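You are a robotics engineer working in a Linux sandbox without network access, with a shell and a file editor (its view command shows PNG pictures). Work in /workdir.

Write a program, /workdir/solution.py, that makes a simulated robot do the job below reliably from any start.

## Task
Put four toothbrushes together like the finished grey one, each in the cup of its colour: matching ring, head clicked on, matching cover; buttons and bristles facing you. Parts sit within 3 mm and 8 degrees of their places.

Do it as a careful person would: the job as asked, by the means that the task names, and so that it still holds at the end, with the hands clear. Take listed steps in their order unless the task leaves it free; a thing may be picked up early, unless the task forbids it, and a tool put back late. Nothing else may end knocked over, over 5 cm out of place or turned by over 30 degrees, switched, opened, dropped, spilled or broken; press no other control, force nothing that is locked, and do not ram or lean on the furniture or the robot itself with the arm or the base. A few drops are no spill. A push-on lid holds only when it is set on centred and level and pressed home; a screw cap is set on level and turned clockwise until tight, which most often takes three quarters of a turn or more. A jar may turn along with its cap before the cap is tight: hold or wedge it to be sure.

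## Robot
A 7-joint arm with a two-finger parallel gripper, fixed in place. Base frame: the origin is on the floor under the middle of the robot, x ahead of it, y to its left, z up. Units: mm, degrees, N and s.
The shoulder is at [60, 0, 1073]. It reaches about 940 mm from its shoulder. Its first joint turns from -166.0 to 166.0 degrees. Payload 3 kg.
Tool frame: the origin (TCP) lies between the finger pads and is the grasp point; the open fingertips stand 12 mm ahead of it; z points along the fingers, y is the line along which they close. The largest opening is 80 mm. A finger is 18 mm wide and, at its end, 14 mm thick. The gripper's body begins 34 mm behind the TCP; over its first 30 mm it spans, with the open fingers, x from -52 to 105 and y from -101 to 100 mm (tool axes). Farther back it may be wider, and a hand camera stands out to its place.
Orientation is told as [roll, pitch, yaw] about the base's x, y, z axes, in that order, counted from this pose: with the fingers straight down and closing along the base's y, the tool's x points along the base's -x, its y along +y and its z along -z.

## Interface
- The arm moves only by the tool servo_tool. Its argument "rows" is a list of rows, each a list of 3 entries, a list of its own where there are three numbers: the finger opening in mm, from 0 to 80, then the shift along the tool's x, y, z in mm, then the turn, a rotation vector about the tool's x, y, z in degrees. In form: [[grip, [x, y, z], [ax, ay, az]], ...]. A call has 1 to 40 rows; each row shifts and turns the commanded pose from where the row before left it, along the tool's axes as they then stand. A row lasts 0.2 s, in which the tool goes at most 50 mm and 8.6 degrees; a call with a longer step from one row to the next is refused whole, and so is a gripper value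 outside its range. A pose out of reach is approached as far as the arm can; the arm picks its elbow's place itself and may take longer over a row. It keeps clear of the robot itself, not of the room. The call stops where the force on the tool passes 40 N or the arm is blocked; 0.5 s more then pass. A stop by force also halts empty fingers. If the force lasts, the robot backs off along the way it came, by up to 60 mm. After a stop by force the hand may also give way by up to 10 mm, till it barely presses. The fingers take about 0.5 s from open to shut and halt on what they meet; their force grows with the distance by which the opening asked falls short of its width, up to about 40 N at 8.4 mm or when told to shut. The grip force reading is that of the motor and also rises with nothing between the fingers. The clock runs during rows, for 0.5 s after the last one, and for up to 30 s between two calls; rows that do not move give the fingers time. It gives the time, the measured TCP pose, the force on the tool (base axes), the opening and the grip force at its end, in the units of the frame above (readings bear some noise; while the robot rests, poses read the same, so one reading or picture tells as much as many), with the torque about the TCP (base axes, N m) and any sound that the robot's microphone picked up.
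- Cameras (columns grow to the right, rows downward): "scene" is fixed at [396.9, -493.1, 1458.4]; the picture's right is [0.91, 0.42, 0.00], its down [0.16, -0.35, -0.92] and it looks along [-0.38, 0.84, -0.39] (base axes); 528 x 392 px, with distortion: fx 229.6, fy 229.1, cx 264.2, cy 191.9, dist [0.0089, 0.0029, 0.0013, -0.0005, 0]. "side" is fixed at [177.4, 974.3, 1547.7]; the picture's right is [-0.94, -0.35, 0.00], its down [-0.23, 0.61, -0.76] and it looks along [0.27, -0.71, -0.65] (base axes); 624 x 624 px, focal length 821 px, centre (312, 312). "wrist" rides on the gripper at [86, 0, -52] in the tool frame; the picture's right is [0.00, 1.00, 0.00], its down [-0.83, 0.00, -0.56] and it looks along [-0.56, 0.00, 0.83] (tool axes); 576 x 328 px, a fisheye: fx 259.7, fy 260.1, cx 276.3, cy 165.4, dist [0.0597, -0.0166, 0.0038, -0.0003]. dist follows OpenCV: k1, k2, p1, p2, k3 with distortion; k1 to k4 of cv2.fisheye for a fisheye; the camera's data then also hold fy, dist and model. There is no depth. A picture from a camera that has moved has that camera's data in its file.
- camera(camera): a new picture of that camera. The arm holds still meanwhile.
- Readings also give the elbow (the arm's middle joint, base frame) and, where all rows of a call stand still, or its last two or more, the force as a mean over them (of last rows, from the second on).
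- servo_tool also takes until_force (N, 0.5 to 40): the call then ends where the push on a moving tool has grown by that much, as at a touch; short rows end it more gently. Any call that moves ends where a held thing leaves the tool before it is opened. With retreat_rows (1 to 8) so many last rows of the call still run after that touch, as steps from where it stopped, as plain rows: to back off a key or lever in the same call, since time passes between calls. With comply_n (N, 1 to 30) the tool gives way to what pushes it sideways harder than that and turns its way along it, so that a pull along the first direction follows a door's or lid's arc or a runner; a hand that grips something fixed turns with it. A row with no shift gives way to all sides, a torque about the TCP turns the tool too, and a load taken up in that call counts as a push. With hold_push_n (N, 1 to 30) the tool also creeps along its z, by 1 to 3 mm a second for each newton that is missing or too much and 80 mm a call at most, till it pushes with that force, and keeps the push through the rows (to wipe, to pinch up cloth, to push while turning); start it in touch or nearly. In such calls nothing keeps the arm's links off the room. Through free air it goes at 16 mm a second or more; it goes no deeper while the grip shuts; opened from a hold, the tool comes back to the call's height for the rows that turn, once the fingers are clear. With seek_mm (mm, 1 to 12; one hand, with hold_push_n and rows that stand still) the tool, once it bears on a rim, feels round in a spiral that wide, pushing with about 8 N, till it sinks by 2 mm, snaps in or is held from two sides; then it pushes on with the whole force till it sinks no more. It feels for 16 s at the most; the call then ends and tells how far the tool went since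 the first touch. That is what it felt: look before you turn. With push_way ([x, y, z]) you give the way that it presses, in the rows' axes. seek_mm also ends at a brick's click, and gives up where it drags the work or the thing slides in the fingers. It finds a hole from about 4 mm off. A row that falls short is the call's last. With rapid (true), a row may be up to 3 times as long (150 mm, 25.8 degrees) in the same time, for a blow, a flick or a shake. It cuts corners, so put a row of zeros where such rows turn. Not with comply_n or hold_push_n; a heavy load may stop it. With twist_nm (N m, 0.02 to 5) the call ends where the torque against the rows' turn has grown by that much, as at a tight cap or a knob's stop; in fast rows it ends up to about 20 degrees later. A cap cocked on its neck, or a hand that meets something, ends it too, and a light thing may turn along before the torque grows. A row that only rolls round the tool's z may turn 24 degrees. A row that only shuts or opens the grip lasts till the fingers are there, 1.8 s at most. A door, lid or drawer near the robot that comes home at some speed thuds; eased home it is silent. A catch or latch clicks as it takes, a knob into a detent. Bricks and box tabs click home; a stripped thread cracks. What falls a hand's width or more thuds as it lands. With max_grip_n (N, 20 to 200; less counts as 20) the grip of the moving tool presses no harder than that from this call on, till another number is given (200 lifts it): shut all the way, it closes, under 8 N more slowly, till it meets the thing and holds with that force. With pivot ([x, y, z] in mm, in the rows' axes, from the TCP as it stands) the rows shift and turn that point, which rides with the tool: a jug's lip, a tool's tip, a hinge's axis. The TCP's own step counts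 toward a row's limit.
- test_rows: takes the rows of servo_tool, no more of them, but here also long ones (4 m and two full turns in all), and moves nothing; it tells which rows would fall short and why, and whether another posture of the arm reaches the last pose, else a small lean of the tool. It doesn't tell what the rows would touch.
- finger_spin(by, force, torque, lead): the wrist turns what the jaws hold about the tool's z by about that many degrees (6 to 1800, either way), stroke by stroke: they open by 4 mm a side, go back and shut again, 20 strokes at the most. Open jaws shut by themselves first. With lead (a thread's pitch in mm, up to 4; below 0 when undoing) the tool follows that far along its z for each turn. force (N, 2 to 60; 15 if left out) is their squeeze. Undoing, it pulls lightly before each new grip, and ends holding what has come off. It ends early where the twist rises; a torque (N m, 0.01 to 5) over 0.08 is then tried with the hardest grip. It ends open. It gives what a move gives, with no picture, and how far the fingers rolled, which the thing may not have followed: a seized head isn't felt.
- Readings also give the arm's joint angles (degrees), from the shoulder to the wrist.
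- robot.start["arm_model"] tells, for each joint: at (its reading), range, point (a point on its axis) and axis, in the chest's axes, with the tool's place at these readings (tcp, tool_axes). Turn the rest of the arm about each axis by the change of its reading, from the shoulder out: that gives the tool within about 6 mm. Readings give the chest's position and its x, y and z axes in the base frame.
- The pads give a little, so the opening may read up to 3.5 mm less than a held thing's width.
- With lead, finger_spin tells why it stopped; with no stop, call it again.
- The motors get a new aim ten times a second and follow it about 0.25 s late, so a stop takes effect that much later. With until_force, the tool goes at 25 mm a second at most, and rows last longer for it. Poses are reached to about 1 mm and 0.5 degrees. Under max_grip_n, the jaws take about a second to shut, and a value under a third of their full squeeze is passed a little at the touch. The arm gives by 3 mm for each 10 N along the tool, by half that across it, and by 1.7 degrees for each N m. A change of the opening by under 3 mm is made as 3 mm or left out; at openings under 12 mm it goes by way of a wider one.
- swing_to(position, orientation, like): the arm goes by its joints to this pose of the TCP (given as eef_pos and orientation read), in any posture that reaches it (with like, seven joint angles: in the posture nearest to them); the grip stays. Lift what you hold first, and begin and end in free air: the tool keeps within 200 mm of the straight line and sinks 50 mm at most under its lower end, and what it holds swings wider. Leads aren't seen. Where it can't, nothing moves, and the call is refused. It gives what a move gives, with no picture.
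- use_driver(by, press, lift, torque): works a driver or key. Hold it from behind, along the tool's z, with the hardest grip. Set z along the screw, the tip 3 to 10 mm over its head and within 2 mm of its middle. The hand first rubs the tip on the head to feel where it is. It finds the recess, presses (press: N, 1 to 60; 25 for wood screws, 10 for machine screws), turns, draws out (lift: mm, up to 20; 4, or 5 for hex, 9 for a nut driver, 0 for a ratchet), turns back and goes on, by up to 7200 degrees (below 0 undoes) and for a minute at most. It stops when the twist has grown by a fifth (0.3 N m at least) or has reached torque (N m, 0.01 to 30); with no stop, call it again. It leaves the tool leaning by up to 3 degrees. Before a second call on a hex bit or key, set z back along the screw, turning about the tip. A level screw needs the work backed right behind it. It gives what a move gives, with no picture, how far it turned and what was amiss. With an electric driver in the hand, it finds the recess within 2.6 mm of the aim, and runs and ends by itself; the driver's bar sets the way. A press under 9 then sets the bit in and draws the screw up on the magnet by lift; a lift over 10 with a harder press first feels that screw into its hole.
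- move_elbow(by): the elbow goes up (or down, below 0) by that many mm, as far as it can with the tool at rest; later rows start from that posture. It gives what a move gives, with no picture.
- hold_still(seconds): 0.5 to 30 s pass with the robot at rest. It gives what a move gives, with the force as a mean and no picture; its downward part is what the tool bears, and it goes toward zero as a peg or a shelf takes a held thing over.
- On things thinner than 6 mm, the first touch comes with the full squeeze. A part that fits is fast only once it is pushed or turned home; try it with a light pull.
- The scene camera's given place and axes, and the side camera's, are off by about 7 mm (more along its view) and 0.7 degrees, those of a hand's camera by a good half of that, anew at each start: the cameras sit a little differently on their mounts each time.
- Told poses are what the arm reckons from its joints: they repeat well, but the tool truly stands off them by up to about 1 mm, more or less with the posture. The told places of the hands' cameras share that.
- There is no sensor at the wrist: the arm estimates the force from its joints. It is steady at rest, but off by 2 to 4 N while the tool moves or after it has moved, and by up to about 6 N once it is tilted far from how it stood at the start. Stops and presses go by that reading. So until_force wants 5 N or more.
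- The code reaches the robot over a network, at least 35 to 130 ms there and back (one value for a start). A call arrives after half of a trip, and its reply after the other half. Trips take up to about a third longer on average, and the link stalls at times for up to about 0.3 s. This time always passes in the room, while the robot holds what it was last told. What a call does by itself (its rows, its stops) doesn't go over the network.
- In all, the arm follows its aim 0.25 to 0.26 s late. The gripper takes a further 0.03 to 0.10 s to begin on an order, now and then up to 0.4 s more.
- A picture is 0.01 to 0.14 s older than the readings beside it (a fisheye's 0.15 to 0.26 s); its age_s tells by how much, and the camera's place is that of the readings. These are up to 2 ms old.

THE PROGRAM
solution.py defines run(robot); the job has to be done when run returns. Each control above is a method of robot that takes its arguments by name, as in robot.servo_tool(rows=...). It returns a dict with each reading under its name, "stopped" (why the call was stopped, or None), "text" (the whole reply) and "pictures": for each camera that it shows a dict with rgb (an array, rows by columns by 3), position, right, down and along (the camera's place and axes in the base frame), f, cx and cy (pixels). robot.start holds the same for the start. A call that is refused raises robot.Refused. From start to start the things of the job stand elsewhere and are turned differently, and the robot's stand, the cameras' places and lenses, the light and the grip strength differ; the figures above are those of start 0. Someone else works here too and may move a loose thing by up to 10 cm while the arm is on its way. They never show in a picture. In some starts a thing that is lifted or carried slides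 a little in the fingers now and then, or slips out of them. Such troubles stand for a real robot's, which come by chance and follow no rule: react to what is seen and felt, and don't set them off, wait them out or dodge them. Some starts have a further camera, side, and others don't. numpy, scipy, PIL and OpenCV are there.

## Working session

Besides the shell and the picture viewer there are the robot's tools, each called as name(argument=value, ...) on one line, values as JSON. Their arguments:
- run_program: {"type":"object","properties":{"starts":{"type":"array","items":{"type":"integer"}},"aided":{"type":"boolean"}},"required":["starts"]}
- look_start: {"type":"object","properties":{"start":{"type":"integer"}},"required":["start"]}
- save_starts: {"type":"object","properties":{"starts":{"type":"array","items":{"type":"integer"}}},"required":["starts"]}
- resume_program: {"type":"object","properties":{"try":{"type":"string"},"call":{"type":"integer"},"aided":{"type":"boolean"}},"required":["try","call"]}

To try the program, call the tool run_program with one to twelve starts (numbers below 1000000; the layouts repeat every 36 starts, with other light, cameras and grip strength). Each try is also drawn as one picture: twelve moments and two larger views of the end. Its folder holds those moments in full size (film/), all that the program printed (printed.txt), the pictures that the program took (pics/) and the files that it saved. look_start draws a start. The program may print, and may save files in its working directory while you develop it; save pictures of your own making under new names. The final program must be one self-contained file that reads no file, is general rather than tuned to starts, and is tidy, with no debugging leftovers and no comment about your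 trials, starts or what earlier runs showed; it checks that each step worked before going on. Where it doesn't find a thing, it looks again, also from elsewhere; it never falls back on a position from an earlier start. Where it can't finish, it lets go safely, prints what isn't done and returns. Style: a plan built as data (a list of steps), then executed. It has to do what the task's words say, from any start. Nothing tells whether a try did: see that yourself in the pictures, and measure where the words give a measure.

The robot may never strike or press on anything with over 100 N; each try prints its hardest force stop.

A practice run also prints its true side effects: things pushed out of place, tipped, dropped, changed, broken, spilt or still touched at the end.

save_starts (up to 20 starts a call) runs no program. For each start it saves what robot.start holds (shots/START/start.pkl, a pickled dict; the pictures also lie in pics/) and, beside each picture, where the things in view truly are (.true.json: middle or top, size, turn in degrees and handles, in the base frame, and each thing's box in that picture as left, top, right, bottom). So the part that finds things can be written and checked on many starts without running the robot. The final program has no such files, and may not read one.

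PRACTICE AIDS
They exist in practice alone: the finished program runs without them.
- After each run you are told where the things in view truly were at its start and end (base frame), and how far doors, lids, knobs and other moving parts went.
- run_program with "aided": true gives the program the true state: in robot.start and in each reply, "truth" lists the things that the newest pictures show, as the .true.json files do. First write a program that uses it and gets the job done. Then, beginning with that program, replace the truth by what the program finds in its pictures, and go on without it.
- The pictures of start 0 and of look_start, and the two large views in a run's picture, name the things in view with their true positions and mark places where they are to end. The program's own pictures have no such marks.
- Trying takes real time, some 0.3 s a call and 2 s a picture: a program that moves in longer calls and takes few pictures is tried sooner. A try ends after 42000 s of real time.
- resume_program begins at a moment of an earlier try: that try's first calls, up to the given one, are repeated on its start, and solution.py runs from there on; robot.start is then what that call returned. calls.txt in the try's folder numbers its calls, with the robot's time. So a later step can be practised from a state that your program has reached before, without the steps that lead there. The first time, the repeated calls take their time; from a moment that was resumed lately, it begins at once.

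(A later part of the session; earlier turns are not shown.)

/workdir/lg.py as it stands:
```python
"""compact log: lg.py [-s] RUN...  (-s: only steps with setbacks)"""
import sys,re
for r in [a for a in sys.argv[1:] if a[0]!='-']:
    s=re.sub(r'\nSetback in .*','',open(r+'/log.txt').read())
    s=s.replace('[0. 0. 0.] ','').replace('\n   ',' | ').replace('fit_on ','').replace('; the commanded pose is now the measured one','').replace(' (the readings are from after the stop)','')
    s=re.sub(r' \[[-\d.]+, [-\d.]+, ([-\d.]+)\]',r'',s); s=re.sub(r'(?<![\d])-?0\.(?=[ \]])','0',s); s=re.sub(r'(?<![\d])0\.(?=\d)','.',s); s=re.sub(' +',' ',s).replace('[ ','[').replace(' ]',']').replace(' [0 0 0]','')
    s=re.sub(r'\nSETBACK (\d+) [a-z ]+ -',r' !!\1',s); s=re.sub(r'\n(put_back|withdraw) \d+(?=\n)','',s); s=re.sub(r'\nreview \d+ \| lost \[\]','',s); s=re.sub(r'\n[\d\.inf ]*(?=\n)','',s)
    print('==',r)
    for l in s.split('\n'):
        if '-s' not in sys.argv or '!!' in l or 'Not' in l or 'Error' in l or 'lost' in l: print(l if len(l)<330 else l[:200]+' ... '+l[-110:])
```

```bash
cd /workdir && cat src/e_scene.py
```

```text
# ---------------------------------------------------------------- the scene

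FOUND = .45  # the share of its outline by which a part counts as seen
BOARD_THICKNESS = 8
CUP_PITCH = 50
STANDS = {"handle": (18, 16), "head": (2, 12)}  # radius and height of the holders and pegs on the board

# The leans at which a part may be let go, and their costs: from a small one it rights itself.
SET_DOWN = {"handle": ((0, 0), (90, 90)), "ring": ((0, 0), (35, 3), (90, 60)),
            "head": ((0, 0), (90, 90)), "cover": ((0, 0), (13, 3), (20, 12), (90, 60), (120, 63))}


def is_seen(part, views):
    if part.kind == "head":  # its outline is faint
        return credit(part, views) > (.25 if part.fallen else .17)
    return part.match > FOUND


def is_taken(place, parts, margin=2):
    """Whether one of the parts is at a place."""
    for part in parts:
        width, _, length = part.shape.size
        local = apply(inv(part.pose), place)
        if norm(local - np.clip(local[2], 0, length) * Z) < width / 2 + margin:
            return True
    return False


def is_next(part, stack):
    return KINDS.index(part.kind) == len(stack) and part.colour in (stack[0].colour, "white")


def row_frame(parts):
    """A frame in the middle of a row of parts, with y square to it and away from the robot."""
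    feet = np.array([part.foot for part in parts])
    middle = np.append(feet[:, :2].mean(0), np.median(feet[:, 2]))
    across = np.cross(Z, np.linalg.svd(feet - middle)[2][0])
    return shift(middle) @ turn((bearing(across * np.sign(across @ (middle - SHOULDER))) - 90) * Z)


def find_handles(views, spot):
    """One standing handle of each colour, all at one level."""
    points = spot + lattice(*[np.arange(-450, 451, 6)] * 2, np.arange(-200, 201, 8))
    handles = []
    for colour, share in zip(COLOURS, votes(views, points, COLOURS) ** 2):
        trials = [recognise("handle", colour, place, STANDING, views)
                  for place in peaks(share, points, (0, 12), 135)[:6]]
        if trials and best_of(trials).match > .35:
            handles.append(best_of(trials))
    return handles if len(handles) == 4 and np.ptp([handle.foot[2] for handle in handles]) < 25 else None


def find_cups(views, spot):
    """One cup of each colour, known by its rim and by standing in a row with the others."""
    points = spot + lattice(*[np.arange(-400, 401, 3)] * 2, np.arange(18, 55, 4))
    rims = [peaks(share, points, (13, 19), 4)[:6] for share in votes(views, points, COLOURS) ** 2]
    for row in itertools.product(*rims):
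        cups = [Part("cup", colour, shift(rim - 24 * Z)) for colour, rim in zip(COLOURS, row)]
        along, across, _ = apply(inv(row_frame(cups)), np.array(row)).T
        pitches = np.diff(np.sort(along)) / CUP_PITCH
        if np.ptp(across) < 8 and pitches.sum() < 4.2 and abs(pitches - np.rint(pitches).clip(1)).max() < .15:
            return cups
    return None


def agreement(views, points):
    """How well the fine detail of the views agrees at each point of a lattice: high on a surface."""
    total, energy, count = np.zeros((3,) + points.shape[:-1], np.float32)
    for view in views:
        level = np.log(view.rgb.mean(2, dtype=np.float32) + 10)
        detail = np.tanh((cv2.GaussianBlur(level, (0, 0), 1.2) - cv2.GaussianBlur(level, (0, 0), 3)) / .04)
        pixels = view.project(points)
        shown = view.shows(pixels)
        seen = shown * sample(detail, pixels)
        total += seen
        energy += seen ** 2
        count += shown
    shared, whole = (ndimage.uniform_filter(a, (7, 7, 1))
                     for a in (total ** 2 - energy, (energy + .05 * count) * (count - 1)))
    return shared / (whole + 4)


class Scene:
    """What the pictures have shown: the parts, and all that the hand has to keep clear of."""

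    def __init__(self, arm):
        self.arm = arm
        self.camera = Camera(arm.robot.start["pictures"]["wrist"], arm.pose)
        self.stacks = {}  # for each colour: the cup, then what is fitted on it
        self.loose = []
        self.frame = None  # in the middle of the work, on the board's top, y away from the robot
        self.half_width = self.board = None
        self.worktop = None  # points under which there is known to be worktop
        self.fixtures = []
        self.pegs = []  # where the heads stood
        self.first_sight = [], []  # the first views, and the parts as they stood in them
        self.sidesteps = itertools.cycle((0, -35, 35))
        self.blocked = []  # tool poses that the hand did not get down to

    # -- looking

    def look(self):
        picture = self.arm.robot.camera(camera="wrist")["pictures"]["wrist"]
        return View(picture, self.arm.opening, self.camera)

    def look_from(self, position, yaw):
        """A picture from high up, from as near to the position as the arm easily gets."""
        with suppress(Setback):
            self.arm.unwind()
            self.arm.keep_elbow_up()
            self.arm.move(within_reach(tool_pose(position, yaw)))
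        return self.look()

    def survey(self):
        """Pictures of the work area from the front, above and behind; each time from other places."""
        rows = ((-230, 0, (-1, -.33, .33, 1)), (-80, 35, (1, .33, -.33, -1)),
                (40, 85, (-1.2, -.4, .4, 1)), (130, 160, (.5, -.4)))
        views, aside = [], next(self.sidesteps)
        for depth, angle, stations in rows:
            for station in stations:
                yaw = bearing(self.frame[:3, 1]) + (angle if angle > 90 else angle * np.sign(station))
                lens = apply(self.frame, np.array([station * self.half_width + aside, depth, 290]))
                views.append(self.look_from(lens + 87 * heading(yaw), yaw))
        return views

    def find_work(self):
        """Look around for four colours side by side, then make out the handles and cups there."""
        position, yaw, _ = tool_terms(self.arm.pose)
        lookout = np.append(position[:2], max(position[2], SHOULDER[2] + 120))
        self.arm.move(tool_pose(lookout, yaw))
        views = []
        for turns in ((-45, 45), (0, -90), (90, 150)):
            glances = [self.look_from(lookout, bearing(lookout - SHOULDER) + angle) for angle in turns]
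            self.camera.learn_cast(glances)
            mixed = np.min([[view.specks(colour) for view in glances] for colour in COLOURS], axis=0)
            k, row, column = np.unravel_index(mixed.argmax(), mixed.shape)
            ray = glances[k].ray(np.array([column, row]))
            spot = glances[k].pose[:3, 3] + ray * 330 / max(-ray[2], .4)
            over, outward = np.append(spot[:2], lookout[2]), bearing(spot - SHOULDER)
            views += glances + [self.look_from(over - 150 * heading(outward + angle), outward + angle / 2)
                                for angle in (55, 0, -55)]
            self.camera.learn_cast(views[-3:])
            self.camera.learn_place(views)
            handles = find_handles(views, spot)
            cups = handles and find_cups(views, np.append(spot[:2], handles[0].foot[2]))
            if cups:
                return handles, cups
        raise Setback("no handles and cups are to be seen")

    # -- the first survey

    def explore(self):
        handles, cups = self.find_work()
        self.set_frame(handles, cups)
        views = self.survey()
        self.camera.learn_cast(views)
        self.camera.learn_place(views)
        fit(handles, views, LEVEL, (9, 7, 5, 3, 2, 2), calibrate=True)
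        fit(cups, views, LEVEL, (9, 7, 5, 3, 2))
        self.set_frame(handles, cups)
        self.stacks = {cup.colour: [cup] for cup in cups}
        self.loose = list(handles)
        self.find_board(views)
        self.find_missing(views)
        if self.missing():
            views += self.survey()
            self.find_missing(views)
        fit([part for part in self.loose if part.kind != "head"], views, LEVEL, (3, 2, 2), calibrate=True)
        fit(cups, views, LEVEL, (3, 2, 2))
        self.set_frame(handles, cups)
        for part in self.loose:
            if part.shape.marks:
                self.square_up(part, views)
                self.fixtures.append(part.foot + lathe(STANDS[part.kind]))
        self.pegs = [part.foot for part in self.loose if part.kind == "head"]
        self.find_rack(cups, views)
        self.find_clutter(row_frame(handles), views)
        self.worktop = np.vstack([self.board, *self.fixtures, *(part.foot for part in self.parts)])
        if not self.missing():
            self.first_sight = views, [replace(part) for part in self.parts]

    def set_frame(self, handles, cups):
        row = row_frame(handles)
        feet = apply(inv(row), np.array([part.foot for part in handles + cups]))
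        self.frame = row @ shift((feet.min(0) + feet.max(0)) * (.5, .5, 0))
        self.half_width = np.ptp(feet[:, 0]) / 2

    def area(self, cell, heights, rim=150):
        width = self.half_width + rim
        return apply(self.frame, lattice(np.arange(-width, width, cell), np.arange(-250, 250, cell), heights))

    def square_up(self, part, views):
        """Find which way a standing part faces; nearly square to the row counts as square."""
        face(part, views)
        if part.upright and norm(rotvec_of(inv(self.frame) @ part.pose)) < (15 if part.kind == "handle" else 25):
            part.pose = moved_to(self.frame, part.foot)

    def find_board(self, views):
        points = self.area(2, (0,))[:, :, 0]
        labels, count = ndimage.label(ndimage.binary_opening(votes(views, points, ["wood"])[0] > .4, iterations=3))
        if not count:
            raise Setback("the board is not seen")
        wood = points[labels == np.bincount(labels[labels > 0]).argmax()]
        corners = cv2.boxPoints(cv2.minAreaRect(wood[:, :2].astype(np.float32)))
        self.board = np.column_stack([corners, np.full(4, self.frame[2, 3])])

    def find_rack(self, cups, views):
        """Line the cups up, and add the rack and the finished brush, which fills its darkest free place."""
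        rack = row_frame(cups)
        along = np.array([apply(inv(rack), cup.foot)[0] for cup in cups])
        places = np.rint((along - along[0]) / CUP_PITCH) * CUP_PITCH
        places -= places.mean()
        for cup, place in zip(cups, places):
            cup.pose = rack @ shift(place * X)

        def brightness(place):
            axis = apply(rack, box((place,), (0,), range(20, 135, 5)))
            return np.median([sample(view.rgb, view.project(axis)) for view in nearest_views(views, axis[10], 8)])

        spare = [place + side * CUP_PITCH for place in places for side in (-1, 1)]
        model = min((place for place in spare if abs(places - place).min() > 1), key=brightness)
        ends = min(model, *places) - 30, max(model, *places) + 30
        self.fixtures.append(apply(rack, box(ends, (-40, 40), (0,))))
        pose = rack @ shift(model * X)
        for kind, shape in SHAPES.items():
            pose = pose @ shift(shape.seat)
            self.fixtures += Part(kind, "grey", pose).bodies
        nearest_first = sorted(zip(abs(places - model), COLOURS))
        self.stacks = {colour: self.stacks[colour] for _, colour in nearest_first}

    def find_clutter(self, row, views):
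        """Whatever stands behind the row of handles counts as a fixture, but for the parts and
        the echoes of their edges."""
        halos = [part.centre + lathe((45, 28)) for part in self.loose]
        known = Terrain(self.frame[:3, 3] - BOARD_THICKNESS * Z, self.fixtures + halos, [])
        points = self.area(2.5, np.arange(-14, 240, 6), rim=170)
        points = points[:, apply(inv(row), points[0, :, 0])[:, 1] > 50]
        share = agreement(views, points)
        crest = (share == ndimage.maximum_filter(share, (1, 1, 15))) & (points[..., 2] > self.frame[2, 3] + 12)
        surface = ndimage.binary_dilation(crest & (share > .48), np.ones((5, 5, 3)), 6, crest & (share > .31))
        for point in points[::2, ::2][surface[::2, ::2]]:
            if known.gaps(point[None])[-1] > 12:
                half = 2.5 + ((point[2] - self.frame[2, 3]) / 55) ** 2
                self.fixtures.append(point + box((-half, half), (-half, half), (4,)))

    # -- keeping track of the parts

    @property
    def parts(self):
        return self.loose + [part for stack in self.stacks.values() for part in stack]

    def terrain(self, parts=None, without=()):
        parts = self.parts if parts is None else parts
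        bodies = [body for part in parts if part not in without for body in part.bodies]
        return Terrain(self.frame[:3, 3] - BOARD_THICKNESS * Z, [self.board] + self.fixtures + bodies, self.blocked)

    def moves(self, part, goals, stack=(), parts=None):
        """The grasps that take a part from where it is to one of the goals, on that stack."""
        own = self.stack_of(part)
        ways = [pick for pick in picks(part, self.terrain(parts, own)) if pick.exact or not stack]
        return moves(ways, goals, self.terrain(parts, [*own, *stack]))

    def missing(self):
        """The kind and colour of each part whose place is not known."""
        wanted = Counter((kind, "white" if kind == "head" else colour)
                         for kind in ("handle", "cover", "ring", "head") for colour in COLOURS)
        return list((wanted - Counter((part.kind, part.colour) for part in self.parts)).elements())

    def free_places(self, kind, tint, views):
        """Where something of a tint and about a part's size shows that is not accounted for."""
        points, size = self.area(3, np.arange(-12, 45, 3)), SHAPES[kind].size
        places = peaks(votes(views, points, [tint])[0], points, (0, size[0] / 2), min(size))
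        return [place for place in places
                if not self.is_explained(place, partial(votes, points=place[None], colours=[tint]))]

    def is_explained(self, place, share_in):
        """Whether a known part is at a place, or the tint showed there when all parts were elsewhere."""
        views, parts = self.first_sight
        return is_taken(place, self.parts) or views and share_in(views) > .5 and not is_taken(place, parts, 12)

    def candidates(self, kind, colour, views):
        """Batches of fits of such a part: first as it would normally rest, then as if fallen."""
        views = self.unhidden(views, kind)
        places = self.free_places(kind, colour, views)
        if kind in RESTING:
            trials = []
            while places[len(trials):10] and not any(trial.match > .8 for trial in trials):
                trials.append(recognise(kind, colour, places[len(trials)], RESTING[kind], views))
            yield trials
            return
        middles = [np.append(place[:2], self.frame[2, 3] + SHAPES[kind].size[2] / 2)
                   for place in places if kind == "handle" or depth_inside(self.board, place) > 12]
        yield [recognise(kind, colour, middle, [moved_to(self.frame, 0 * X)], views) for middle in middles[:6]]
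        if kind == "head":
            places = self.free_places(kind, "pale", views)
        yield [recognise_fallen(kind, colour, place, views) for place in places[:8]]

    def find_missing(self, views):
        """Search the views for each part whose place is not known."""
        for kind, colour in self.missing():
            for batch in self.candidates(kind, colour, views):
                found = [part for part in batch
                         if is_seen(part, views) and not self.is_explained(part.centre, partial(fullness, part))]
                if found:
                    self.loose.append(max(found, key=partial(credit, views=views)))
                    self.refit(self.loose[-1], views)
                    break

    def unhidden(self, views, kind):
        handles = [part for part in self.parts if part.kind == "handle" and kind in RESTING]
        return [view.past(handles) for view in views]

    def refit(self, part, views):
        views = nearest_views(self.unhidden(views, part.kind), part.centre, 10)
        settle(part, views)
        if part.upright and not part.small:
            self.square_up(part, views)

    def review(self):
        """Survey again: follow what has shifted, and search for what is no longer in its place."""
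        self.update(self.survey())

    def update(self, views):
        self.find_board(views)
        for part in self.loose:
            self.refit(part, views)
        print("   lost", [str(part) for part in self.loose if not is_seen(part, views)])  # dev
        self.loose = [part for part in self.loose if is_seen(part, views)]
        self.find_missing(views)
        for stack, (kind, colour) in itertools.product(self.stacks.values(), self.missing()):
            part = Part(kind, colour, stack[-1].pose @ shift(SHAPES[kind].seat))
            if is_next(part, stack) and rate(part, nearest_views(views, part.centre, 8)) > FOUND / 2:
                stack.append(part)

    def is_behind_rack(self, part):
        places = [apply(inv(cup.pose), part.centre) for cup, *_ in self.stacks.values()]
        return (part.small or part.fallen) and any(place[1] > 0 and norm(place) < 150 for place in places)

    def stack_of(self, part):
        return next((stack for stack in self.stacks.values() if part in stack), [part])

    @staticmethod
    def track(stack, view):
        """Follow a brush's handle in a close view; gives the shift."""
        seen = replace(stack[1])
        fit([seen], [view], (.3, .3, .01, .01, .01, .01))
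        offset = seen.foot - stack[1].foot
        print("   track", round(seen.match, 2), offset.round(1))  # dev
        if seen.match < FOUND / 2 or norm(offset) > 3:
            return 0 * offset
        for part in stack[1:]:
            part.pose = shift(offset) @ part.pose
        return offset

    def resting_poses(self, part):
        """Goals for a part on the emptiest spots of the board, or a free peg: upright if the hand can."""
        others = [body for other in self.parts if other is not part for body in other.bodies]
        others = np.vstack(others + self.fixtures + [stack[0].foot + 230 * Z for stack in self.stacks.values()])
        room = {tuple(spot): (norm((others - spot)[:, :2], axis=1) - (others[:, 2] - spot[2]) / 3).min()
                for spot in self.area(20, (0,)).reshape(-1, 3) if depth_inside(self.board, spot) > 25}
        spots = [np.array(spot) for k, spot in enumerate(sorted(room, key=room.get, reverse=True)[:6])
                 if k == 0 or room[spot] > 18]
        pegs = [peg for peg in self.pegs if not is_taken(peg, set(self.loose) - {part}, 8)]
        up = part.pose[2, :3]
        lean = norm(tilt_between(up, Z + 1e-6 * X))
        sides = [X, Y, -X, -Y] if lean > 150 else [unit(np.cross(up, Z))]
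        goals = []
        for (angle, cost), side, spin in itertools.product(SET_DOWN[part.kind], sides, range(0, 360, 30)):
            placed = replace(part, pose=turn(spin * Z) @ turn(min(angle, lean) * side))
            under = np.append(placed.centre[:2], min(body[:, 2].min() for body in placed.bodies))
            for spot in pegs if part.kind == "head" and placed.upright else spots:
                # What has to lie is easiest to stand up with its top to the left of the arm.
                astray = 1 - placed.axis @ heading(bearing(spot - SHOULDER) + 85)
                goals.append(Goal(cost + 15 * astray * placed.fallen, shift(spot - under) @ placed.pose))
        return goals
```

```bash
cd /workdir && cat dv.py; cat rec.py; cat devsolution.py; cat peek.py; python lg.py runs/040_start2028 | tail -32
```

```text
"""dev helpers on recordings"""
import build,sys,time,pickle,glob,rec
from sol import *
import sol
np.set_printoptions(suppress=True,linewidth=200,precision=2,legacy='1.25')
L=pickle.load(open('/workdir/layouts.pkl','rb'))
def cmp(p,s,truth=None):
    c=p.foot+p.axis*(165.5/2 if p.kind=='handle' else p.shape.size[2]/2)
    if p.kind=='head': c=c-p.pose[:3,1]*2.5
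    T=[t for t in (truth or L[s%36]) if p.kind in t['name']]
    if not T: return c
    t=min(T,key=lambda t:norm(t['centre']-c)); return '%s tilt %.0f/%d yaw %.0f/%d'%((c-t['centre']).round(1),np.degrees(np.arccos(min(1,p.axis[2]))),t['tilt'],bearing(p.pose[:3,0]),t['yaw'])
def overlay(v,p,size=50,k=6,held=False,reach=2):
    c=v.project(p.centre); o=c-size/2
    im=cv2.warpAffine(v.rgb,np.array([[k,0,-o[0]*k],[0,k,-o[1]*k]],float),(int(size*k),int(size*k)),flags=cv2.INTER_CUBIC)
    for col,piece in [(p.tint,b) for b in p.shape.pieces+(p.shape.extras if p.tint=='pale' else [])]+[m[:2] for m in p.shape.marks if p.kind=='head' and facing(p,m,v)>.3]:
        P,q,n=v.outline(apply(p.pose,piece)); e,ok=v.edges(q,n,col,reach); w=held|((P-p.foot)@p.axis>p.shape.hidden)
        for a,b,f,ww in zip(q,q+e[:,None]*n,ok,w):
            cv2.circle(im,((a-o)*k).astype(int),1,(255,255,255) if ww else (0,0,0),-1)
            if f and ww: cv2.circle(im,((b-o)*k).astype(int),1,(255,0,0),-1)
    return im
def save(rows,f='/workdir/v/s.png'):
    from PIL import Image
    rows=[np.hstack(r) if isinstance(r,list) else r for r in rows]; w=max(r.shape[1] for r in rows)
    Image.fromarray(np.vstack([np.pad(r,((0,0),(0,w-r.shape[1]),(0,0))) for r in rows])).save(f)
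def scene(run,stop=None):
    sc=Scene(Arm(rec.Player(run,stop))); sc.seen=[]; look=sc.look
    def lk(): v=look(); v.n=sc.arm.robot.n; sc.seen.append(v); return v
    sc.look=lk; return sc
def hmap(t,k=1):
    H=t.layers[...,0]-t.layers.min(); im=cv2.applyColorMap(np.clip(16*H**.5,0,255).astype(np.uint8),cv2.COLORMAP_TURBO)[...,::-1]
    im=cv2.warpAffine(np.ascontiguousarray(im.transpose(1,0,2)[::-1]),cv2.getRotationMatrix2D((500,500),45,1),(1000,1000))[240:760,110:890]
    return cv2.resize(im,None,fx=k,fy=k)
def explored(run,fresh=False):
    """(scene after explore, {call: View}, calls)"""
    import os; f=run+'/sc.pkl'
    if fresh or not os.path.exists(f):
        sc=scene(run); sc.explore(); del sc.look,sc.seen; [v._tints.clear() for v in sc.first_sight[0]]; sc.arm=None; pickle.dump(sc,open(f,'wb'))
    sc=pickle.load(open(f,'rb')); C=rec.read(run); V={}; w=80
    for i,(n,kw,r) in enumerate(C):
        w=r.get('gripper_width',w)
        if n=='camera': V[i]=View(r['pictures']['wrist'],w,sc.camera); V[i].truth=r.get('truth')
    return sc,V,C
def get(sc,name): return [p for p in sc.parts if str(p)==name][0]
def replay(run,stop):
    """the worker as it was when call `stop` was due (cached)"""
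    import os; f=f'{run}/w{stop}.pkl'
    if not os.path.exists(f):
        keep=[]; init=Worker.__init__
        def spy(s,r): init(s,r); keep.append(s)
        Worker.__init__=spy
        if os.path.exists('hack.py'): exec(open('hack.py').read(),sol.__dict__)
        try: sol.run(rec.Player(run,stop))
        except rec.End as e: print('end',e)
        w=keep[0]; w.arm.robot=None; [v._tints.clear() for v in w.scene.first_sight[0]]; pickle.dump(w,open(f,'wb'))
    return pickle.load(open(f,'rb'))
def show(p,w,n=3): return [(round(x.cost),x.hold[:3,3].round(0),[(round(t[1]), round(norm(t[2]))) for t in [tool_terms(g@x.hold) for g in (p.pose,x.goal) if g is not None]]) for x in w[:n]]
"""dev only: record a try's replies, or play them back offline"""
import pickle,cv2,numpy as np,copy
def pack(r):
    r=dict(r); r['pictures']={k:dict(v,rgb=cv2.imencode('.png',np.ascontiguousarray(v['rgb']))[1]) for k,v in r.get('pictures',{}).items() if k=='wrist'}; return r
def unpack(r):
    for v in r['pictures'].values(): v['rgb']=cv2.imdecode(v['rgb'],1)
    return r
class Recorder:
    def __init__(s,robot):
        s.robot=robot; s.start=robot.start; s.Refused=robot.Refused; s.f=open('rec.pkl','wb'); s.n=0; s.put('start',{},robot.start)
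    def put(s,name,kw,r):
        pickle.dump((name,kw,pack(r)),s.f); s.f.flush()
        if s.f.tell()>30e6: s.f=open('rec.pkl.%04d'%s.n,'wb')
    def __getattr__(s,name):
        def call(**kw):
            r=getattr(s.robot,name)(**kw); s.n+=1; s.put(name,kw,r); s.last=r; return r
        return call
def read(run):
    out=[]
    import glob
    for name in [run+'/rec.pkl']+sorted(glob.glob(run+'/rec.pkl.*')):
      with open(name,'rb') as f:
        try:
            while True: n,kw,r=pickle.load(f); out.append((n,kw,unpack(r)))
        except EOFError: pass
    return out
class End(BaseException): pass
class Player:
    class Refused(Exception): pass
    def __init__(s,run,stop=None): s.calls=read(run)[:stop]; s.start=s.calls[0][2]; s.n=0
    def __getattr__(s,name):
        if name.startswith('__'): raise AttributeError(name)
        def call(**kw):
            s.n+=1
            if s.n>=len(s.calls) or s.calls[s.n][0]!=name: raise End(f'call {s.n} {name}')
            s.last=s.calls[s.n][2]; return s.last
        return call
import sys; sys.path.insert(0,'/workdir')
import sol,rec,traceback,numpy,os,pickle
def run(robot):
    sys.stdout=open('log.txt','w',buffering=1); numpy.set_printoptions(suppress=True,linewidth=200,legacy='1.25')
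    if robot.start.get('t',1)>0:
        w=pickle.load(open('/workdir/resume.pkl','rb'))
        def init(s,r): s.__dict__=w.__dict__; s.arm.robot=r
        sol.Worker.__init__=init
        def explore(s): pass
        sol.Worker.explore=explore
    if os.path.exists('/workdir/hack.py'): exec(open('/workdir/hack.py').read(),sol.__dict__)
    try: sol.run(rec.Recorder(robot))
    except Exception: print(traceback.format_exc())
import sys,pickle,cv2
def run(robot):
    sys.stdout=open('/workdir/exp.txt','a',buffering=1)
    r=robot.start
    print([r.get(k) for k in ('t','eef_pos','orientation','ft_force','torque','gripper_width','stopped')])
    c=robot.camera(camera='wrist'); p=c['pictures']['wrist']
    pickle.dump((r,c),open('/workdir/peek.pkl','wb'))
    cv2.imwrite('/workdir/v/peek.png',p['rgb'][...,::-1])
    print([(t['name'][-6:],t['centre'],t['yaw'],t['tilt']) for t in c['truth'] if 'centre' in t and 'handle' in t['name']])
square yellow 213 | track .85 [.5 -.4 0] | spin 3.7
white head yellow 215 | grasp 6 68 [(45, 0), (45, 0)] | w 11.9 | track .65 [-.1 .1 0] | short 13.2 | short 7.2 | push 20 snap | seen .52 [-.7 -.1 0]
blue cover blue 234 | grasp 10 23 [(104, 0), (-45, 0)] | w 20.6 !!245 the arm fell short (stopped in row 7: the held thing left the tool)
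bco:28@0 tri:9 phe:6 yco:10 the:6 pco:8 tco:10 
set_aside blue cover 276 | grasp 44 23 [(47, 10), (150, 60)] | w 20.0 | hold .61 .4 [0 .2 3.4] [0 -.1 0]
blue cover blue 297 !!302 there is no room to grasp it
tri:9 phe:6 yco:5 the:6 pco:8 bco:26@5 tco:10 
teal ring teal 331 | grasp 9 14 [(100, 0), (100, 0)] | w 18.3 | track .63 [-.1 .2 0] | short 1.4 | seen .51 [0 0 1.1]
square pink 348 | track .8 [.6 -.5 0] | spin 4.6 | w 22.0 | track .82 [-.2 .3 0] | spin -5.5 | w 22.0 | track .82 [.3 -.3 0] | spin 4.1
white head pink 370 | grasp 6 68 [(45, 0), (45, 0)] | w 12.2 | track .72 | short 6.7 | short 6.6 | push 20 snap | seen .52 [-.3 -.2 0]
yellow cover yellow 389 | grasp 6 16 [(110, 0), (45, 0)] | w 17.7 !!398 the arm fell short (stopped in row 8: the held thing left the tool)
review 399 | elbow 89 58 | lost []
yco:28@0 the:6 pco:10 bco:26@3 tco:10 
set_aside yellow cover 430 | grasp 57 16 [(150, 10), (210, 60)] | w 17.7 !!443 the arm fell short (stopped in row 5: the held thing left the tool)
review 444 | elbow 113 54 | lost []
the:6 pco:6 bco:26@2 tco:10 yco:28@4 
square teal 475 | track .79 [.5 -.3 0] | spin 3.4
white head teal 477 | grasp 6 68 [(45, 0), (45, 0)] | w 11.9 | track .58 [0 -.1 0] | short 7.2 | short 6.8 | push 20 snap | seen .49 [-.6 -.5 -.1]
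pink cover pink 496 | grasp 6 16 [(43, 0), (45, 0)] | w 17.7 | short .5 | seen .96 [0 .1 1.5] [0 0 1.]
set_aside blue cover 513 | grasp 84 12 [(60, 35), (120, 25)] | w 17.7 | hold .32 .15 [0 .1 3.2] | grasp 30 16 [(120, 25), (120, 52)] | w 17.7 | hold .74 .38 [.3 0 9.] [0 1.4 0]
blue cover blue 559 | elbow 72 44 !!565 there is no room to grasp it
tco:10 yco:28@1 bco:26@2 
teal cover teal 594 | grasp 10 23 [(94, 0), (45, 0)] | w 17.7 | short 1.4 | seen .99 [0 .1 1.2]
set_aside yellow cover 611 | grasp 53 16 [(150, 10), (180, 60)] | w 17.7
yellow cover yellow 632 | grasp 6 16 [(90, 0), (135, 0)] | w 20.6 | short 1.5 | seen .97 [0 -.3 1.1] [0 0 1.]
set_aside blue cover 652 | grasp 83 12 [(120, 35), (150, 25)] | w 17.7 | grasp 29 16 [(151, 50), (120, 27)] | w 17.7
blue cover blue 700 | grasp 6 16 [(30, 0), (135, 0)] | w 20.6 | short 1.0 | seen .97 [-.1 -.1 1.3]
inspect blue 720 | seen .99 [.4 .1 1.4] [0 0 1.]
inspect yellow 722 | seen 1.0 [.4 .1 1.] [0 0 1.]
inspect pink 724 | seen .96 [0 0 1.3] [0 0 1.]
inspect teal 726 | seen .87 [.1 .1 .9]
```

```bash
cd /workdir && cat src/b_view.py
```

```text
# ---------------------------------------------------------------- pictures

def ramp(x, low, high):
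    return np.clip((x - low) / (high - low), 0, 1)


# How much a pixel is of a tint, from a = log(red / green) and b = log(blue / green), both taken
# against the worktop.
TINTS = {
    "yellow": lambda a, b: ramp(-b, .3, .65) * ramp(a, .6, .4),
    "pink": lambda a, b: ramp(a + b / 2, .1, .3) * ramp(b + a / 3, -.05, .08),
    "teal": lambda a, b: ramp(-a, .12, .32) * ramp(b + a / 2, .12, 0),
    "blue": lambda a, b: ramp(b - a, .22, .45) * ramp(b + a / 2, 0, .1) * ramp(-a, 0, .1),
    "white": lambda a, b: ramp(np.hypot(a + .02, b - .03), .26, .1),
    "wood": lambda a, b: ramp(np.hypot(a - .13, (b + .28) * .6), .14, .06),
}


def chroma(rgb):
    level = np.log(rgb + np.float32(4))
    return level[..., ::2] - level[..., 1:2]


def sample(image, pixels):
    flat = pixels.reshape(len(pixels), -1, 2).astype(np.float32)
    values = cv2.remap(image, flat, None, cv2.INTER_LINEAR, borderMode=cv2.BORDER_REPLICATE)
    return values.reshape(pixels.shape[:-1] + image.shape[2:]).astype(np.float32)


def told_pose(picture):
    pose = shift(picture["position"])
    axes = np.column_stack([picture[name] for name in ("right", "down", "along")])
    pose[:3, :3] = Rotation.from_matrix(axes).as_matrix()
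    return pose


class Camera:
    """What is learnt about the wrist camera: its pose on the tool and its colour cast."""

    def __init__(self, picture, tool):
        self.told_mount = self.mount = inv(tool) @ told_pose(picture)
        self.cast = np.ones(3, np.float32)

    def learn_cast(self, views):
        pixels = np.concatenate([view.rgb[view.clear][::7] for view in views])
        bright = pixels[:, 2] >= np.percentile(pixels[:, 2], 70)
        self.cast = np.exp(np.insert(np.median(chroma(pixels[bright]), axis=0), 1, 0))

    def learn_place(self, views):
        """Shift the mount until the edges of the dark finger pads fall where they are seen."""
        view = views[-1]
        grey = np.median([v.rgb.mean(2) for v in views], axis=0).astype(np.float32)
        half = view.opening / 2
        edges = [((8.75, half + 2, 9.45), (8.75, half + 7, 9.45), Z),
                 ((-8.75, half + 2, -5.47), (-8.75, half + 6, -5.47), -Z),
                 ((8.75, half + 9.38, -3), (8.75, half + 9.38, 7), Y),
                 ((-8.75, half + .1, -4), (-8.75, half + .1, -2), -Y)]
        sides = np.array([(1, 1, 1), (1, -1, 1)])
        points = np.concatenate([np.linspace(a, b, 6) * s for a, b, _ in edges for s in sides])
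        outward = np.repeat([n * s for _, _, n in edges for s in sides], 6, axis=0)

        def misfit(offsets, width):
            at = points - np.reshape(offsets, (-1, 1, 3))
            inner, outer = (sample(grey, view.project(apply(view.tool, at + k * width * outward)))
                            for k in (-1, 1))
            return ((inner - outer) / (inner + outer + 40) ** .5).mean(1)

        offsets = box(*[np.arange(-12, 12.1, 1.0)] * 3)
        rough = offsets[misfit(offsets, 1.5).argmin()]
        simplex = rough + np.vstack([np.zeros(3), np.eye(3)]) * .5
        best = optimize.minimize(lambda offset: misfit(offset, .6)[0], rough, method="Nelder-Mead",
                                 options={"initial_simplex": simplex, "xatol": .02})
        self.mount = shift(best.x) @ self.mount


class View:
    """One picture of the wrist camera, with its fisheye geometry."""

    def __init__(self, picture, opening, camera):
        self.rgb = np.ascontiguousarray(picture["rgb"], np.uint8)
        self.tool = told_pose(picture) @ inv(camera.told_mount)
        self.opening, self.camera = opening, camera
        self.focal = np.array([picture["f"], picture["fy"]])
        self.middle = np.array([picture["cx"], picture["cy"]])
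        self.lens = np.append(np.asarray(picture["dist"])[3::-1], 1)
        self.inside, self.clear = self._masks()
        self._tints = {}

    @property
    def pose(self):
        return self.tool @ self.camera.mount

    def tint(self, colour):
        if colour not in self._tints:
            self._tints[colour] = self._paleness() if colour == "pale" else self._hue(colour)
        return self._tints[colour]

    def _hue(self, colour):
        return TINTS[colour](*cv2.split(cv2.GaussianBlur(chroma(self.rgb / self.camera.cast), (0, 0), .7)))

    def specks(self, colour):
        """How thickly small things of a colour lie around each pixel."""
        small = cv2.morphologyEx(cv2.GaussianBlur(self.tint(colour), (0, 0), 2), cv2.MORPH_TOPHAT, np.ones((21, 21)))
        return cv2.GaussianBlur(small ** 2 * self.clear, (0, 0), 16)

    def _paleness(self):
        """Pale is what is white, and brighter or cooler than what lies around it."""
        level = np.log(self.rgb + np.float32(4))
        pale = cv2.GaussianBlur(2 * level[..., 2] - level[..., 0], (0, 0), .7)
        around = cv2.medianBlur(np.clip(pale * 40, 0, 255).astype(np.uint8), 81) / np.float32(40)
        return self.tint("white") * np.clip((pale - around) / .3, 0, 1.5)

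    def project(self, points):
        pose = self.pose
        local = (points - pose[:3, 3]) @ pose[:3, :3]
        radius = np.hypot(local[..., 0], local[..., 1]) + 1e-9
        angle = np.arctan2(radius, local[..., 2])
        scale = angle * np.polyval(self.lens, np.minimum(angle, 1.5) ** 2) / radius
        return local[..., :2] * scale[..., None] * self.focal + self.middle

    def ray(self, pixel):
        flat = (pixel - self.middle) / self.focal
        angle = norm(flat)
        for _ in range(6):
            angle = norm(flat) / np.polyval(self.lens, angle ** 2)
        return self.pose[:3, :3] @ np.append(unit(flat) * np.sin(angle), np.cos(angle))

    def _masks(self):
        """The pixels inside the lens circle, and those of them that the hand does not cover."""
        mask = np.zeros(self.rgb.shape[:2], np.uint8)
        cv2.circle(mask, self.middle.astype(int), int(1.1 * self.focal[0]), 1, -1)
        mask = np.pad(mask[5:-26, 5:-5], ((5, 26), (5, 5)))
        inside = mask > 0
        half = self.opening / 2
        finger = np.vstack([box((-13, 13), (half - 4, half + 16), (13,)),
                            box((-15, 15), (half - 4, half + 32), (-20, -45))])
        for side in (1, -1):
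            pixels = self.project(apply(self.tool, finger * (1, side, 1)))
            cv2.fillConvexPoly(mask, cv2.convexHull(pixels.astype(np.int32)), 0)
        return inside, mask > 0

    def past(self, parts):
        """This view without the pixels that those parts may hide."""
        view, mask = copy(self), self.clear.astype(np.uint8)
        for part in parts:
            if self.shows(self.project(part.centre), held=True):
                cv2.fillPoly(mask, [self.outline(part.bodies[0])[1].astype(np.int32)], 0)
        view.clear = mask > 0
        return view

    def shows(self, pixels, held=False):
        mask = self.inside if held else self.clear
        columns, rows = (np.clip(pixels[..., k], 0, mask.shape[1 - k] - 1).astype(int) for k in (0, 1))
        return mask[rows, columns]

    def outline(self, body):
        """Points along the outline of a convex body, their pixels and their outward normals."""
        rays = body - self.pose[:3, 3]
        ahead = unit(rays.mean(0))
        across = unit(np.cross(ahead, self.pose[:3, 1]))
        flat = rays @ np.column_stack([across, np.cross(ahead, across)]) / (rays @ ahead)[:, None]
        hull = cv2.convexHull((flat * 1000).astype(np.float32), returnPoints=False)[:, 0]
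        loop = body[np.append(hull, hull[0])]
        lengths = np.append(0, np.cumsum(norm(np.diff(self.project(loop), axis=0), axis=1)))
        stations = np.linspace(.3, lengths[-1], int(np.clip(lengths[-1] / 2, 12, 120)), endpoint=False)
        points, onward = (np.column_stack([np.interp(stations + step, lengths, c) for c in loop.T])
                          for step in (0, .05))
        pixels = self.project(points)
        normals = unit(self.project(onward) - pixels)[:, ::-1] * (1, -1)
        return points, pixels, normals * np.sign(((pixels - pixels.mean(0)) * normals).sum())

    def slopes(self, points, normals):
        """The pixels that each point moves along its normal for a mm along x, y and z."""
        moved = self.project(points + .01 * np.eye(3)[:, None]) - self.project(points)
        return (moved * normals).sum(2).T * 100

    def edges(self, pixels, normals, colour, reach):
        """How far along each normal the colour ends, in pixels, and whether it clearly does."""
        steps = np.arange(-reach - 4, reach + 4.1, .5)
        across = pixels[:, None] + steps[:, None] * normals[:, None]
        strips = sample(self.rgb, across)
        kernel = np.sign(np.arange(6, -7, -1)) / 6
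        drop = ndimage.correlate1d(sample(self.tint(colour), across), kernel, axis=1)[:, 8:-8]
        at = (drop - .01 * abs(steps[8:-8])).argmax(1) + 8
        for _ in range(2):
            window = strips[np.arange(len(at))[:, None], at[:, None] + np.arange(-5, 6)]
            window = window - window[:, -2:].mean(1, keepdims=True)
            step = window[:, :2].mean(1, keepdims=True)
            filled = np.clip((window * step).sum(2) / ((step ** 2).sum(2) + 1e-6), -.2, 1.2)
            offsets = steps[at] + (filled[:, 1:-1].sum(1) - 4.5) / 2
            at = np.clip(np.rint((offsets - steps[0]) * 2).astype(int), 5, len(steps) - 6)
        return offsets, drop.max(1) > .45


# ---------------------------------------------------------------- fitting and finding

# How far a pose may be off: three shifts and three turns.
LOOSE = (20, 20, 20, 30, 30, 30)
LEVEL = (20, 20, 20, .02, .02, 30)
SIDEWAYS = (20, 20, .02, .02, .02, .02)
WIDE = (8, 6, 4, 3, 2, 2)  # how many pixels away edges are looked for, round by round


def facing(part, mark, view):
    """How squarely a mark faces the camera."""
    return unit(apply(inv(part.pose), view.pose[:3, 3]) - mark.corners.mean(0)) @ mark.normal


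def outline_errors(part, view, reach, held=False):
    """The outline points found in a view, their errors in pixels, the pixels that each one moves
    for a mm of shift, and how many points were looked for."""
    if not view.shows(view.project(part.centre), held=True):
        return np.zeros((0, 3)), np.zeros(0), np.zeros((0, 3)), 0
    bodies = [(part.tint, piece) for piece in part.shape.pieces]
    if part.tint == "pale":
        bodies.append((part.tint, NECK))
    if part.tint == "white":  # too faint against the worktop to go by alone
        bodies += [mark[:2] for mark in part.shape.marks if facing(part, mark, view) > .3]
    results = []
    for colour, body in bodies:
        points, pixels, normals = view.outline(apply(part.pose, body))
        results.append((points, pixels, normals, *view.edges(pixels, normals, colour, reach)))
    points, pixels, normals, errors, found = (np.concatenate(column) for column in zip(*results))
    wanted = view.shows(pixels, held) & (part.fallen | ((points - part.foot) @ part.axis > part.shape.hidden))
    found &= wanted
    return points[found], errors[found], view.slopes(points, normals)[found], wanted.sum()


def motion_slopes(points, slopes, frame):
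    """Pixels per mm and per degree of a motion of the points along and about a frame's axes."""
    turns = np.radians(np.cross(points - frame[:3, 3], slopes))
    return np.hstack([slopes @ frame[:3, :3], turns @ frame[:3, :3]])


def motion(step):
    return shift(step[:3]) @ turn(step[3:6])


def rate(part, views, held=False):
    """The share of a part's outline that is where its pose says, in the better half of the views."""
    shares = []
    for view in views:
        _, errors, slopes, wanted = outline_errors(part, view, 2, held)
        if wanted > 8:
            shares.append((abs(errors) < .6 + .4 * norm(slopes, axis=1)).sum() / wanted)
    return np.mean(sorted(shares)[len(shares) // 3:]) if shares else 0.0


def fit(parts, views, freedom, reaches=(6, 4, 3, 2, 2), axes=np.eye(4), held=False, calibrate=False):
    """Move the parts, and with `calibrate` the camera's mount, until the outlines match the views.

    `freedom` is counted along `axes`. A seventh unknown of each part takes up the blur of its edge.
    """
    mount_freedom = (.3, .3, .02, 1, 1, 1) if calibrate else (1e-4,) * 6
    stiffness = np.concatenate([np.tile([*freedom, .1], len(parts)), mount_freedom]) ** -2.0
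    total = np.zeros(len(stiffness))
    for reach in reaches:
        matrix, pull = np.diag(stiffness), -stiffness * total
        frames = [moved_to(axes, part.centre) for part in parts]
        for (k, part), view in itertools.product(enumerate(parts), views):
            points, errors, slopes, wanted = outline_errors(part, view, reach, held)
            if len(errors) <= .15 * wanted:
                continue
            errors = errors - total[7 * k + 6]
            rows = np.column_stack([motion_slopes(points, slopes, frames[k]), np.ones(len(errors)),
                                    -motion_slopes(points, slopes, view.tool)])
            weighted = rows.T / (1 + (errors / (reach ** 2 / 8)) ** 2)
            index = np.r_[7 * k:7 * k + 7, -6:0]
            matrix[np.ix_(index, index)] += weighted @ rows
            pull[index] += weighted @ errors
        step = np.linalg.solve(matrix, pull)
        total += step
        for k, part in enumerate(parts):
            change = frames[k] @ motion(step[7 * k:]) @ inv(frames[k])
            part.pose = change @ part.pose
            if part.kind != "cover":  # a round outline tells nothing of the spin
                part.pose = part.turned(-(rotvec_of(change) @ part.axis) * part.axis)
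        if calibrate:
            views[0].camera.mount = motion(step[-6:]) @ views[0].camera.mount
    for part in parts:
        part.match = rate(part, views, held)


def nearest_views(views, point, count):
    showing = [view for view in views if view.shows(view.project(point))]
    return sorted(showing, key=lambda view: norm(view.pose[:3, 3] - point))[:count]


def votes(views, points, colours):
    """For each colour, the share of the views in which each point has it."""
    tints = np.zeros((len(colours),) + points.shape[:-1], np.float32)
    count = np.zeros(points.shape[:-1], np.float32)
    for view in views:
        pixels = view.project(points)
        shown = view.shows(pixels)
        count += shown
        for k, colour in enumerate(colours):
            tints[k] += shown * sample(view.tint(colour), pixels)
    return tints / np.maximum(count, np.clip(len(views), 1, 3))


def fullness(part, views):
    """How much of its tint shows along a part's axis, in its emptier half."""
    halves = lattice((0,), (0,), np.linspace(3, part.shape.size[2] - 5, 20)).reshape(2, -1, 3)
    return min(1, *votes(nearest_views(views, part.centre, 10), apply(part.pose, halves), [part.tint])[0].mean(1))


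def peaks(share, points, radii, height):
    """The places where votes between two radii, over some height, stand out; the plainest first."""
    cell, layer = norm(points[1, 0, 0] - points[0, 0, 0]), norm(points[0, 0, 1] - points[0, 0, 0])
    distance = norm(lattice(*[np.arange(-12, 13)] * 2), axis=-1) * cell
    lump, around = ((low <= distance) & (distance <= high) for low, high in (radii, radii[1] + np.array([4, 13])))
    contrast = cv2.filter2D(share, -1, lump / lump.sum() - around / around.sum())
    contrast = ndimage.uniform_filter1d(contrast, int(height / layer) | 1, mode="constant")
    window = [int(18 / cell) | 1] * 2 + [int((height + 20) / layer) | 1]
    best = (contrast == ndimage.maximum_filter(contrast, window)) & (contrast > .12)
    return points[best][np.argsort(-contrast[best])]


# The attitudes in which each kind of part may rest, from which fits are started.
STANDING = [np.eye(4)]
RESTING = {
    "ring": STANDING + [turn(a * Z) @ turn(90 * X) for a in range(0, 180, 45)]
    + [turn(a * Z) @ turn(40 * X) for a in range(0, 360, 90)],
    "cover": [turn(a * Z) @ turn(side) for side in (0 * X, 90 * X, 90 * Y) for a in range(0, 180, 45)],
}


def best_of(trials):
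    return max(trials, key=lambda trial: trial.match)


def recognise(kind, colour, place, attitudes, views):
    """The best fit of such a part with its centre near a place."""
    views, rough = nearest_views(views, place, 8), SIDEWAYS if kind == "head" else LEVEL
    middle = shift(-Z * SHAPES[kind].size[2] / 2)
    trials = [Part(kind, colour, shift(place) @ attitude @ middle) for attitude in attitudes]
    fit(trials, views, rough, (7, 5, 3))
    trials = sorted(trials, key=lambda trial: -trial.match)[:4]
    fit(trials, views, LOOSE if trials[0].small else rough, (4, 3, 3, 2, 2))
    return best_of(trials)


def recognise_fallen(kind, colour, place, views):
    """The best fit of a long part that lies or leans through a place."""
    views = nearest_views(views, place, 8)
    width, _, length = SHAPES[kind].size
    along = np.linspace(4, length - 4, 12)
    probes = np.vstack([box((0, -width / 2 - 5, width / 2 + 5), (0,), along), box((0,), (0,), (-8, length + 8))])
    poses = np.array([turn(angle * Z) @ turn(tilt * X)
                      for angle in range(0, 360, 5) for tilt in (12, 24, 36, 48, 60, 72, 81, 88)])
    poses = np.vstack([shift(place) @ poses @ shift(-height * Z) for height in along])
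    points = probes @ poses[:, :3, :3].transpose(0, 2, 1) + poses[:, None, :3, 3]
    part = Part(kind, colour, poses[-1])
    scores = votes(views, points, [part.tint])[0] ** 2 @ np.repeat((1, -.5, -1), (12, 24, 2))
    part.pose = poses[scores.argmax()]
    settle(part, views)
    return part


def levelled(part):
    """A copy of a part, tipped onto the face that it is nearest to resting on."""
    faces = np.vstack([part.pose[:3, :3].T, -part.pose[:3, :3].T])
    if part.kind != "cover":
        faces = np.array([part.axis, -part.axis, unit(Z - part.axis * part.axis[2])])
    return replace(part, pose=part.turned(tilt_between(faces[faces[:, 2].argmax()], Z)))


def settle(part, views):
    """Fit a resting part anew, from about where it was."""
    best = fit_resting(part, views) if part.small or not part.fallen else part
    if part.small and best.match < .75:
        afresh = recognise(part.kind, part.colour, best.centre, RESTING[part.kind], views)
        best = best_of([best, fit_resting(afresh, views)])
    if not (part.small or best.upright):
        best = fit_tipped(best, views)
    part.pose, part.match = best.pose, best.match
    if (part.kind == "ring" and part.axis[2] < 0
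            or part.kind == "cover" and end_brightness(part, 1, views) < end_brightness(part, 0, views)):
        part.pose = part.turned(180 * part.pose[:3, 0])


def fit_resting(part, views):
    """A part is taken to be on one of its faces unless a lean fits clearly better."""
    leaning = replace(part)
    fit([leaning], views, LOOSE, WIDE)
    trials = [levelled(part), levelled(leaning), replace(leaning, pose=leaning.turned(tilt_between(leaning.axis, Z)))]
    lean = norm(rotvec_of(inv(leaning.pose) @ trials[1].pose))
    if part.kind == "head" and part.upright:
        del trials[1:]
        fit(trials, views, SIDEWAYS, WIDE)
    else:
        fit(trials, views, LEVEL, WIDE)
    best = best_of(trials)
    return leaning if lean > (15 if part.kind == "ring" else 6) and leaning.match > best.match + .08 else best


def fit_tipped(part, views):
    """A long part that leans or lies: try it shifted lengthwise and end for end."""
    poses = [part.pose]
    if part.fallen:
        poses.append(part.turned(180 * unit(np.cross(part.axis, Z))))
        poses = [pose @ turn((bearing(pose[2]) + 90) * Z) for pose in poses]
    trials = [replace(part, pose=pose @ shift(along * Z)) for pose in poses for along in (0, -9, 9)]
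    fit(trials, views, LOOSE, WIDE)
    return max(trials, key=partial(credit, views=views))


def credit(part, views):
    """How believable a fit is. A long part is full of its tint, and a lying head is streaky at its top."""
    views = nearest_views(views, part.centre, 10)
    if part.tint != "pale" or not views:
        return part.match * (part.small or fullness(part, views))
    ends = lathe(*((5.5, low + z) for low in (4, 64) for z in range(0, 17, 2))).reshape(2, 9, -1, 3)
    levels = np.log([sample(view.rgb, view.project(apply(part.pose, ends)))[..., 0] + 10 for view in views])
    foot, top = np.median(abs(np.diff(levels, 2, axis=2)).mean((2, 3)), axis=0) + 1e-3
    return part.match * fullness(part, views) * min(top / foot, 2) / 2


def end_brightness(cover, end, views):
    """How bright a cover's foot (0) or top (1) is against the rest of it; the open end is dark."""
    patch = apply(cover.pose, box((-3, 0, 3), (-4, 0, 4), (end * 28.8,)))
    whole = apply(cover.pose, box((-7, 0, 7), (-9, 0, 9), (4, 11, 18, 25)))
    ratios = [np.mean(sample(view.rgb, view.project(patch))) / np.mean(sample(view.rgb, view.project(whole)))
              for view in nearest_views(views, cover.centre, 10)
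              if unit(view.pose[:3, 3] - cover.centre) @ cover.axis * (2 * end - 1) > .4]
    return np.median(ratios) if ratios else .6


def mark_contrast(part, mark, view):
    """How much a mark stands out from what is on either side of it."""
    inner = box(*np.linspace(mark.corners[0], mark.corners[-1], 5)[1:-1].T) * (1.5, 1, 1)
    pixels = view.project(apply(part.pose, np.array([inner, inner + mark.aside, inner - mark.aside])))
    # White takes on the colour of the light, so it goes by the lack of the part's own colour.
    tint = -view.tint(part.colour) if mark.tint == "white" else view.tint(mark.tint)
    on, *beside = sample(tint, pixels).mean(1)
    return (on - max(beside)) * view.shows(pixels[0]).all()


def face(part, views):
    """Spin a handle or a head to where its marks are seen, if they are."""
    trials = [replace(part, pose=part.pose @ turn(spin * Z)) for spin in range(0, 360, 6)]
    for trial in trials:
        trial.match = sum(ramp(facing(trial, mark, view), .2, .7) * mark_contrast(trial, mark, view)
                          for mark in part.shape.marks for view in views)
    part.faced = best_of(trials).match > .35
    if part.faced:
        part.pose = best_of(trials).pose


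def spin_error(handle, view):
    """By how many degrees the button panel is further round than the handle's pose says."""
    mark, spin = handle.shape.marks[0], 0.0
    for reach in (8, 4, 2):
        points, pixels, normals = view.outline(apply(handle.pose @ turn(spin * Z), mark.corners))
        errors, found = view.edges(pixels, -normals, handle.colour, reach)
        slopes = motion_slopes(points, view.slopes(points, -normals), handle.pose)[:, 5]
        sides = [found & (side * slopes > .5 * abs(slopes).max()) for side in (1, -1)]
        if min(side.sum() for side in sides) > 4:
            spin += np.mean([np.median(errors[side] / slopes[side]) for side in sides])
    return spin
```

```bash
cd /workdir && cut -c1-150 runs/041_start2042/calls.txt | tail -60; ls runs/041_start2042/pics | tail -5
```

```text
849 1602.6 s servo_tool
850 1602.7 s camera
851 1608.8 s servo_tool
852 1608.8 s camera
853 1610.2 s test_rows
854 1613.8 s servo_tool
855 1613.9 s camera
856 1616.4 s servo_tool
857 1618.7 s servo_tool
858 1620.5 s servo_tool
859 1622.8 s servo_tool
860 1622.9 s camera
861 1626.7 s servo_tool
862 1626.8 s camera
863 1630.8 s servo_tool
864 1632.3 s servo_tool
865 1634.5 s servo_tool
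866 1636.4 s servo_tool
867 1638.0 s servo_tool
868 1638.3 s test_rows
869 1642.6 s servo_tool
870 1642.7 s camera
871 1646.2 s servo_tool
872 1646.2 s camera
873 1649.7 s servo_tool
874 1652.8 s servo_tool
875 1652.8 s camera
876 1654.8 s servo_tool
877 1654.8 s camera
878 1656.8 s servo_tool
879 1656.8 s camera
880 1658.8 s servo_tool
881 1658.8 s camera
882 1661.0 s servo_tool
883 1661.0 s camera
884 1663.0 s servo_tool
885 1663.0 s camera
886 1666.0 s servo_tool
887 1666.0 s camera
888 1667.9 s servo_tool
889 1668.0 s camera
890 1670.5 s servo_tool
891 1670.5 s camera
892 1672.7 s servo_tool
893 1672.8 s camera
894 1678.3 s servo_tool
895 1678.5 s camera
896 1680.2 s servo_tool
897 1680.2 s camera
898 1683.4 s servo_tool
899 1683.4 s camera
900 1685.6 s servo_tool
901 1685.6 s camera
902 1691.7 s servo_tool
903 1691.7 s camera
904 1694.0 s servo_tool
905 1694.0 s camera
906 1696.1 s servo_tool
907 1696.1 s camera
908 1698.0 s servo_tool
964_wrist.png
966_wrist.json
966_wrist.png
968_wrist.json
968_wrist.png
```

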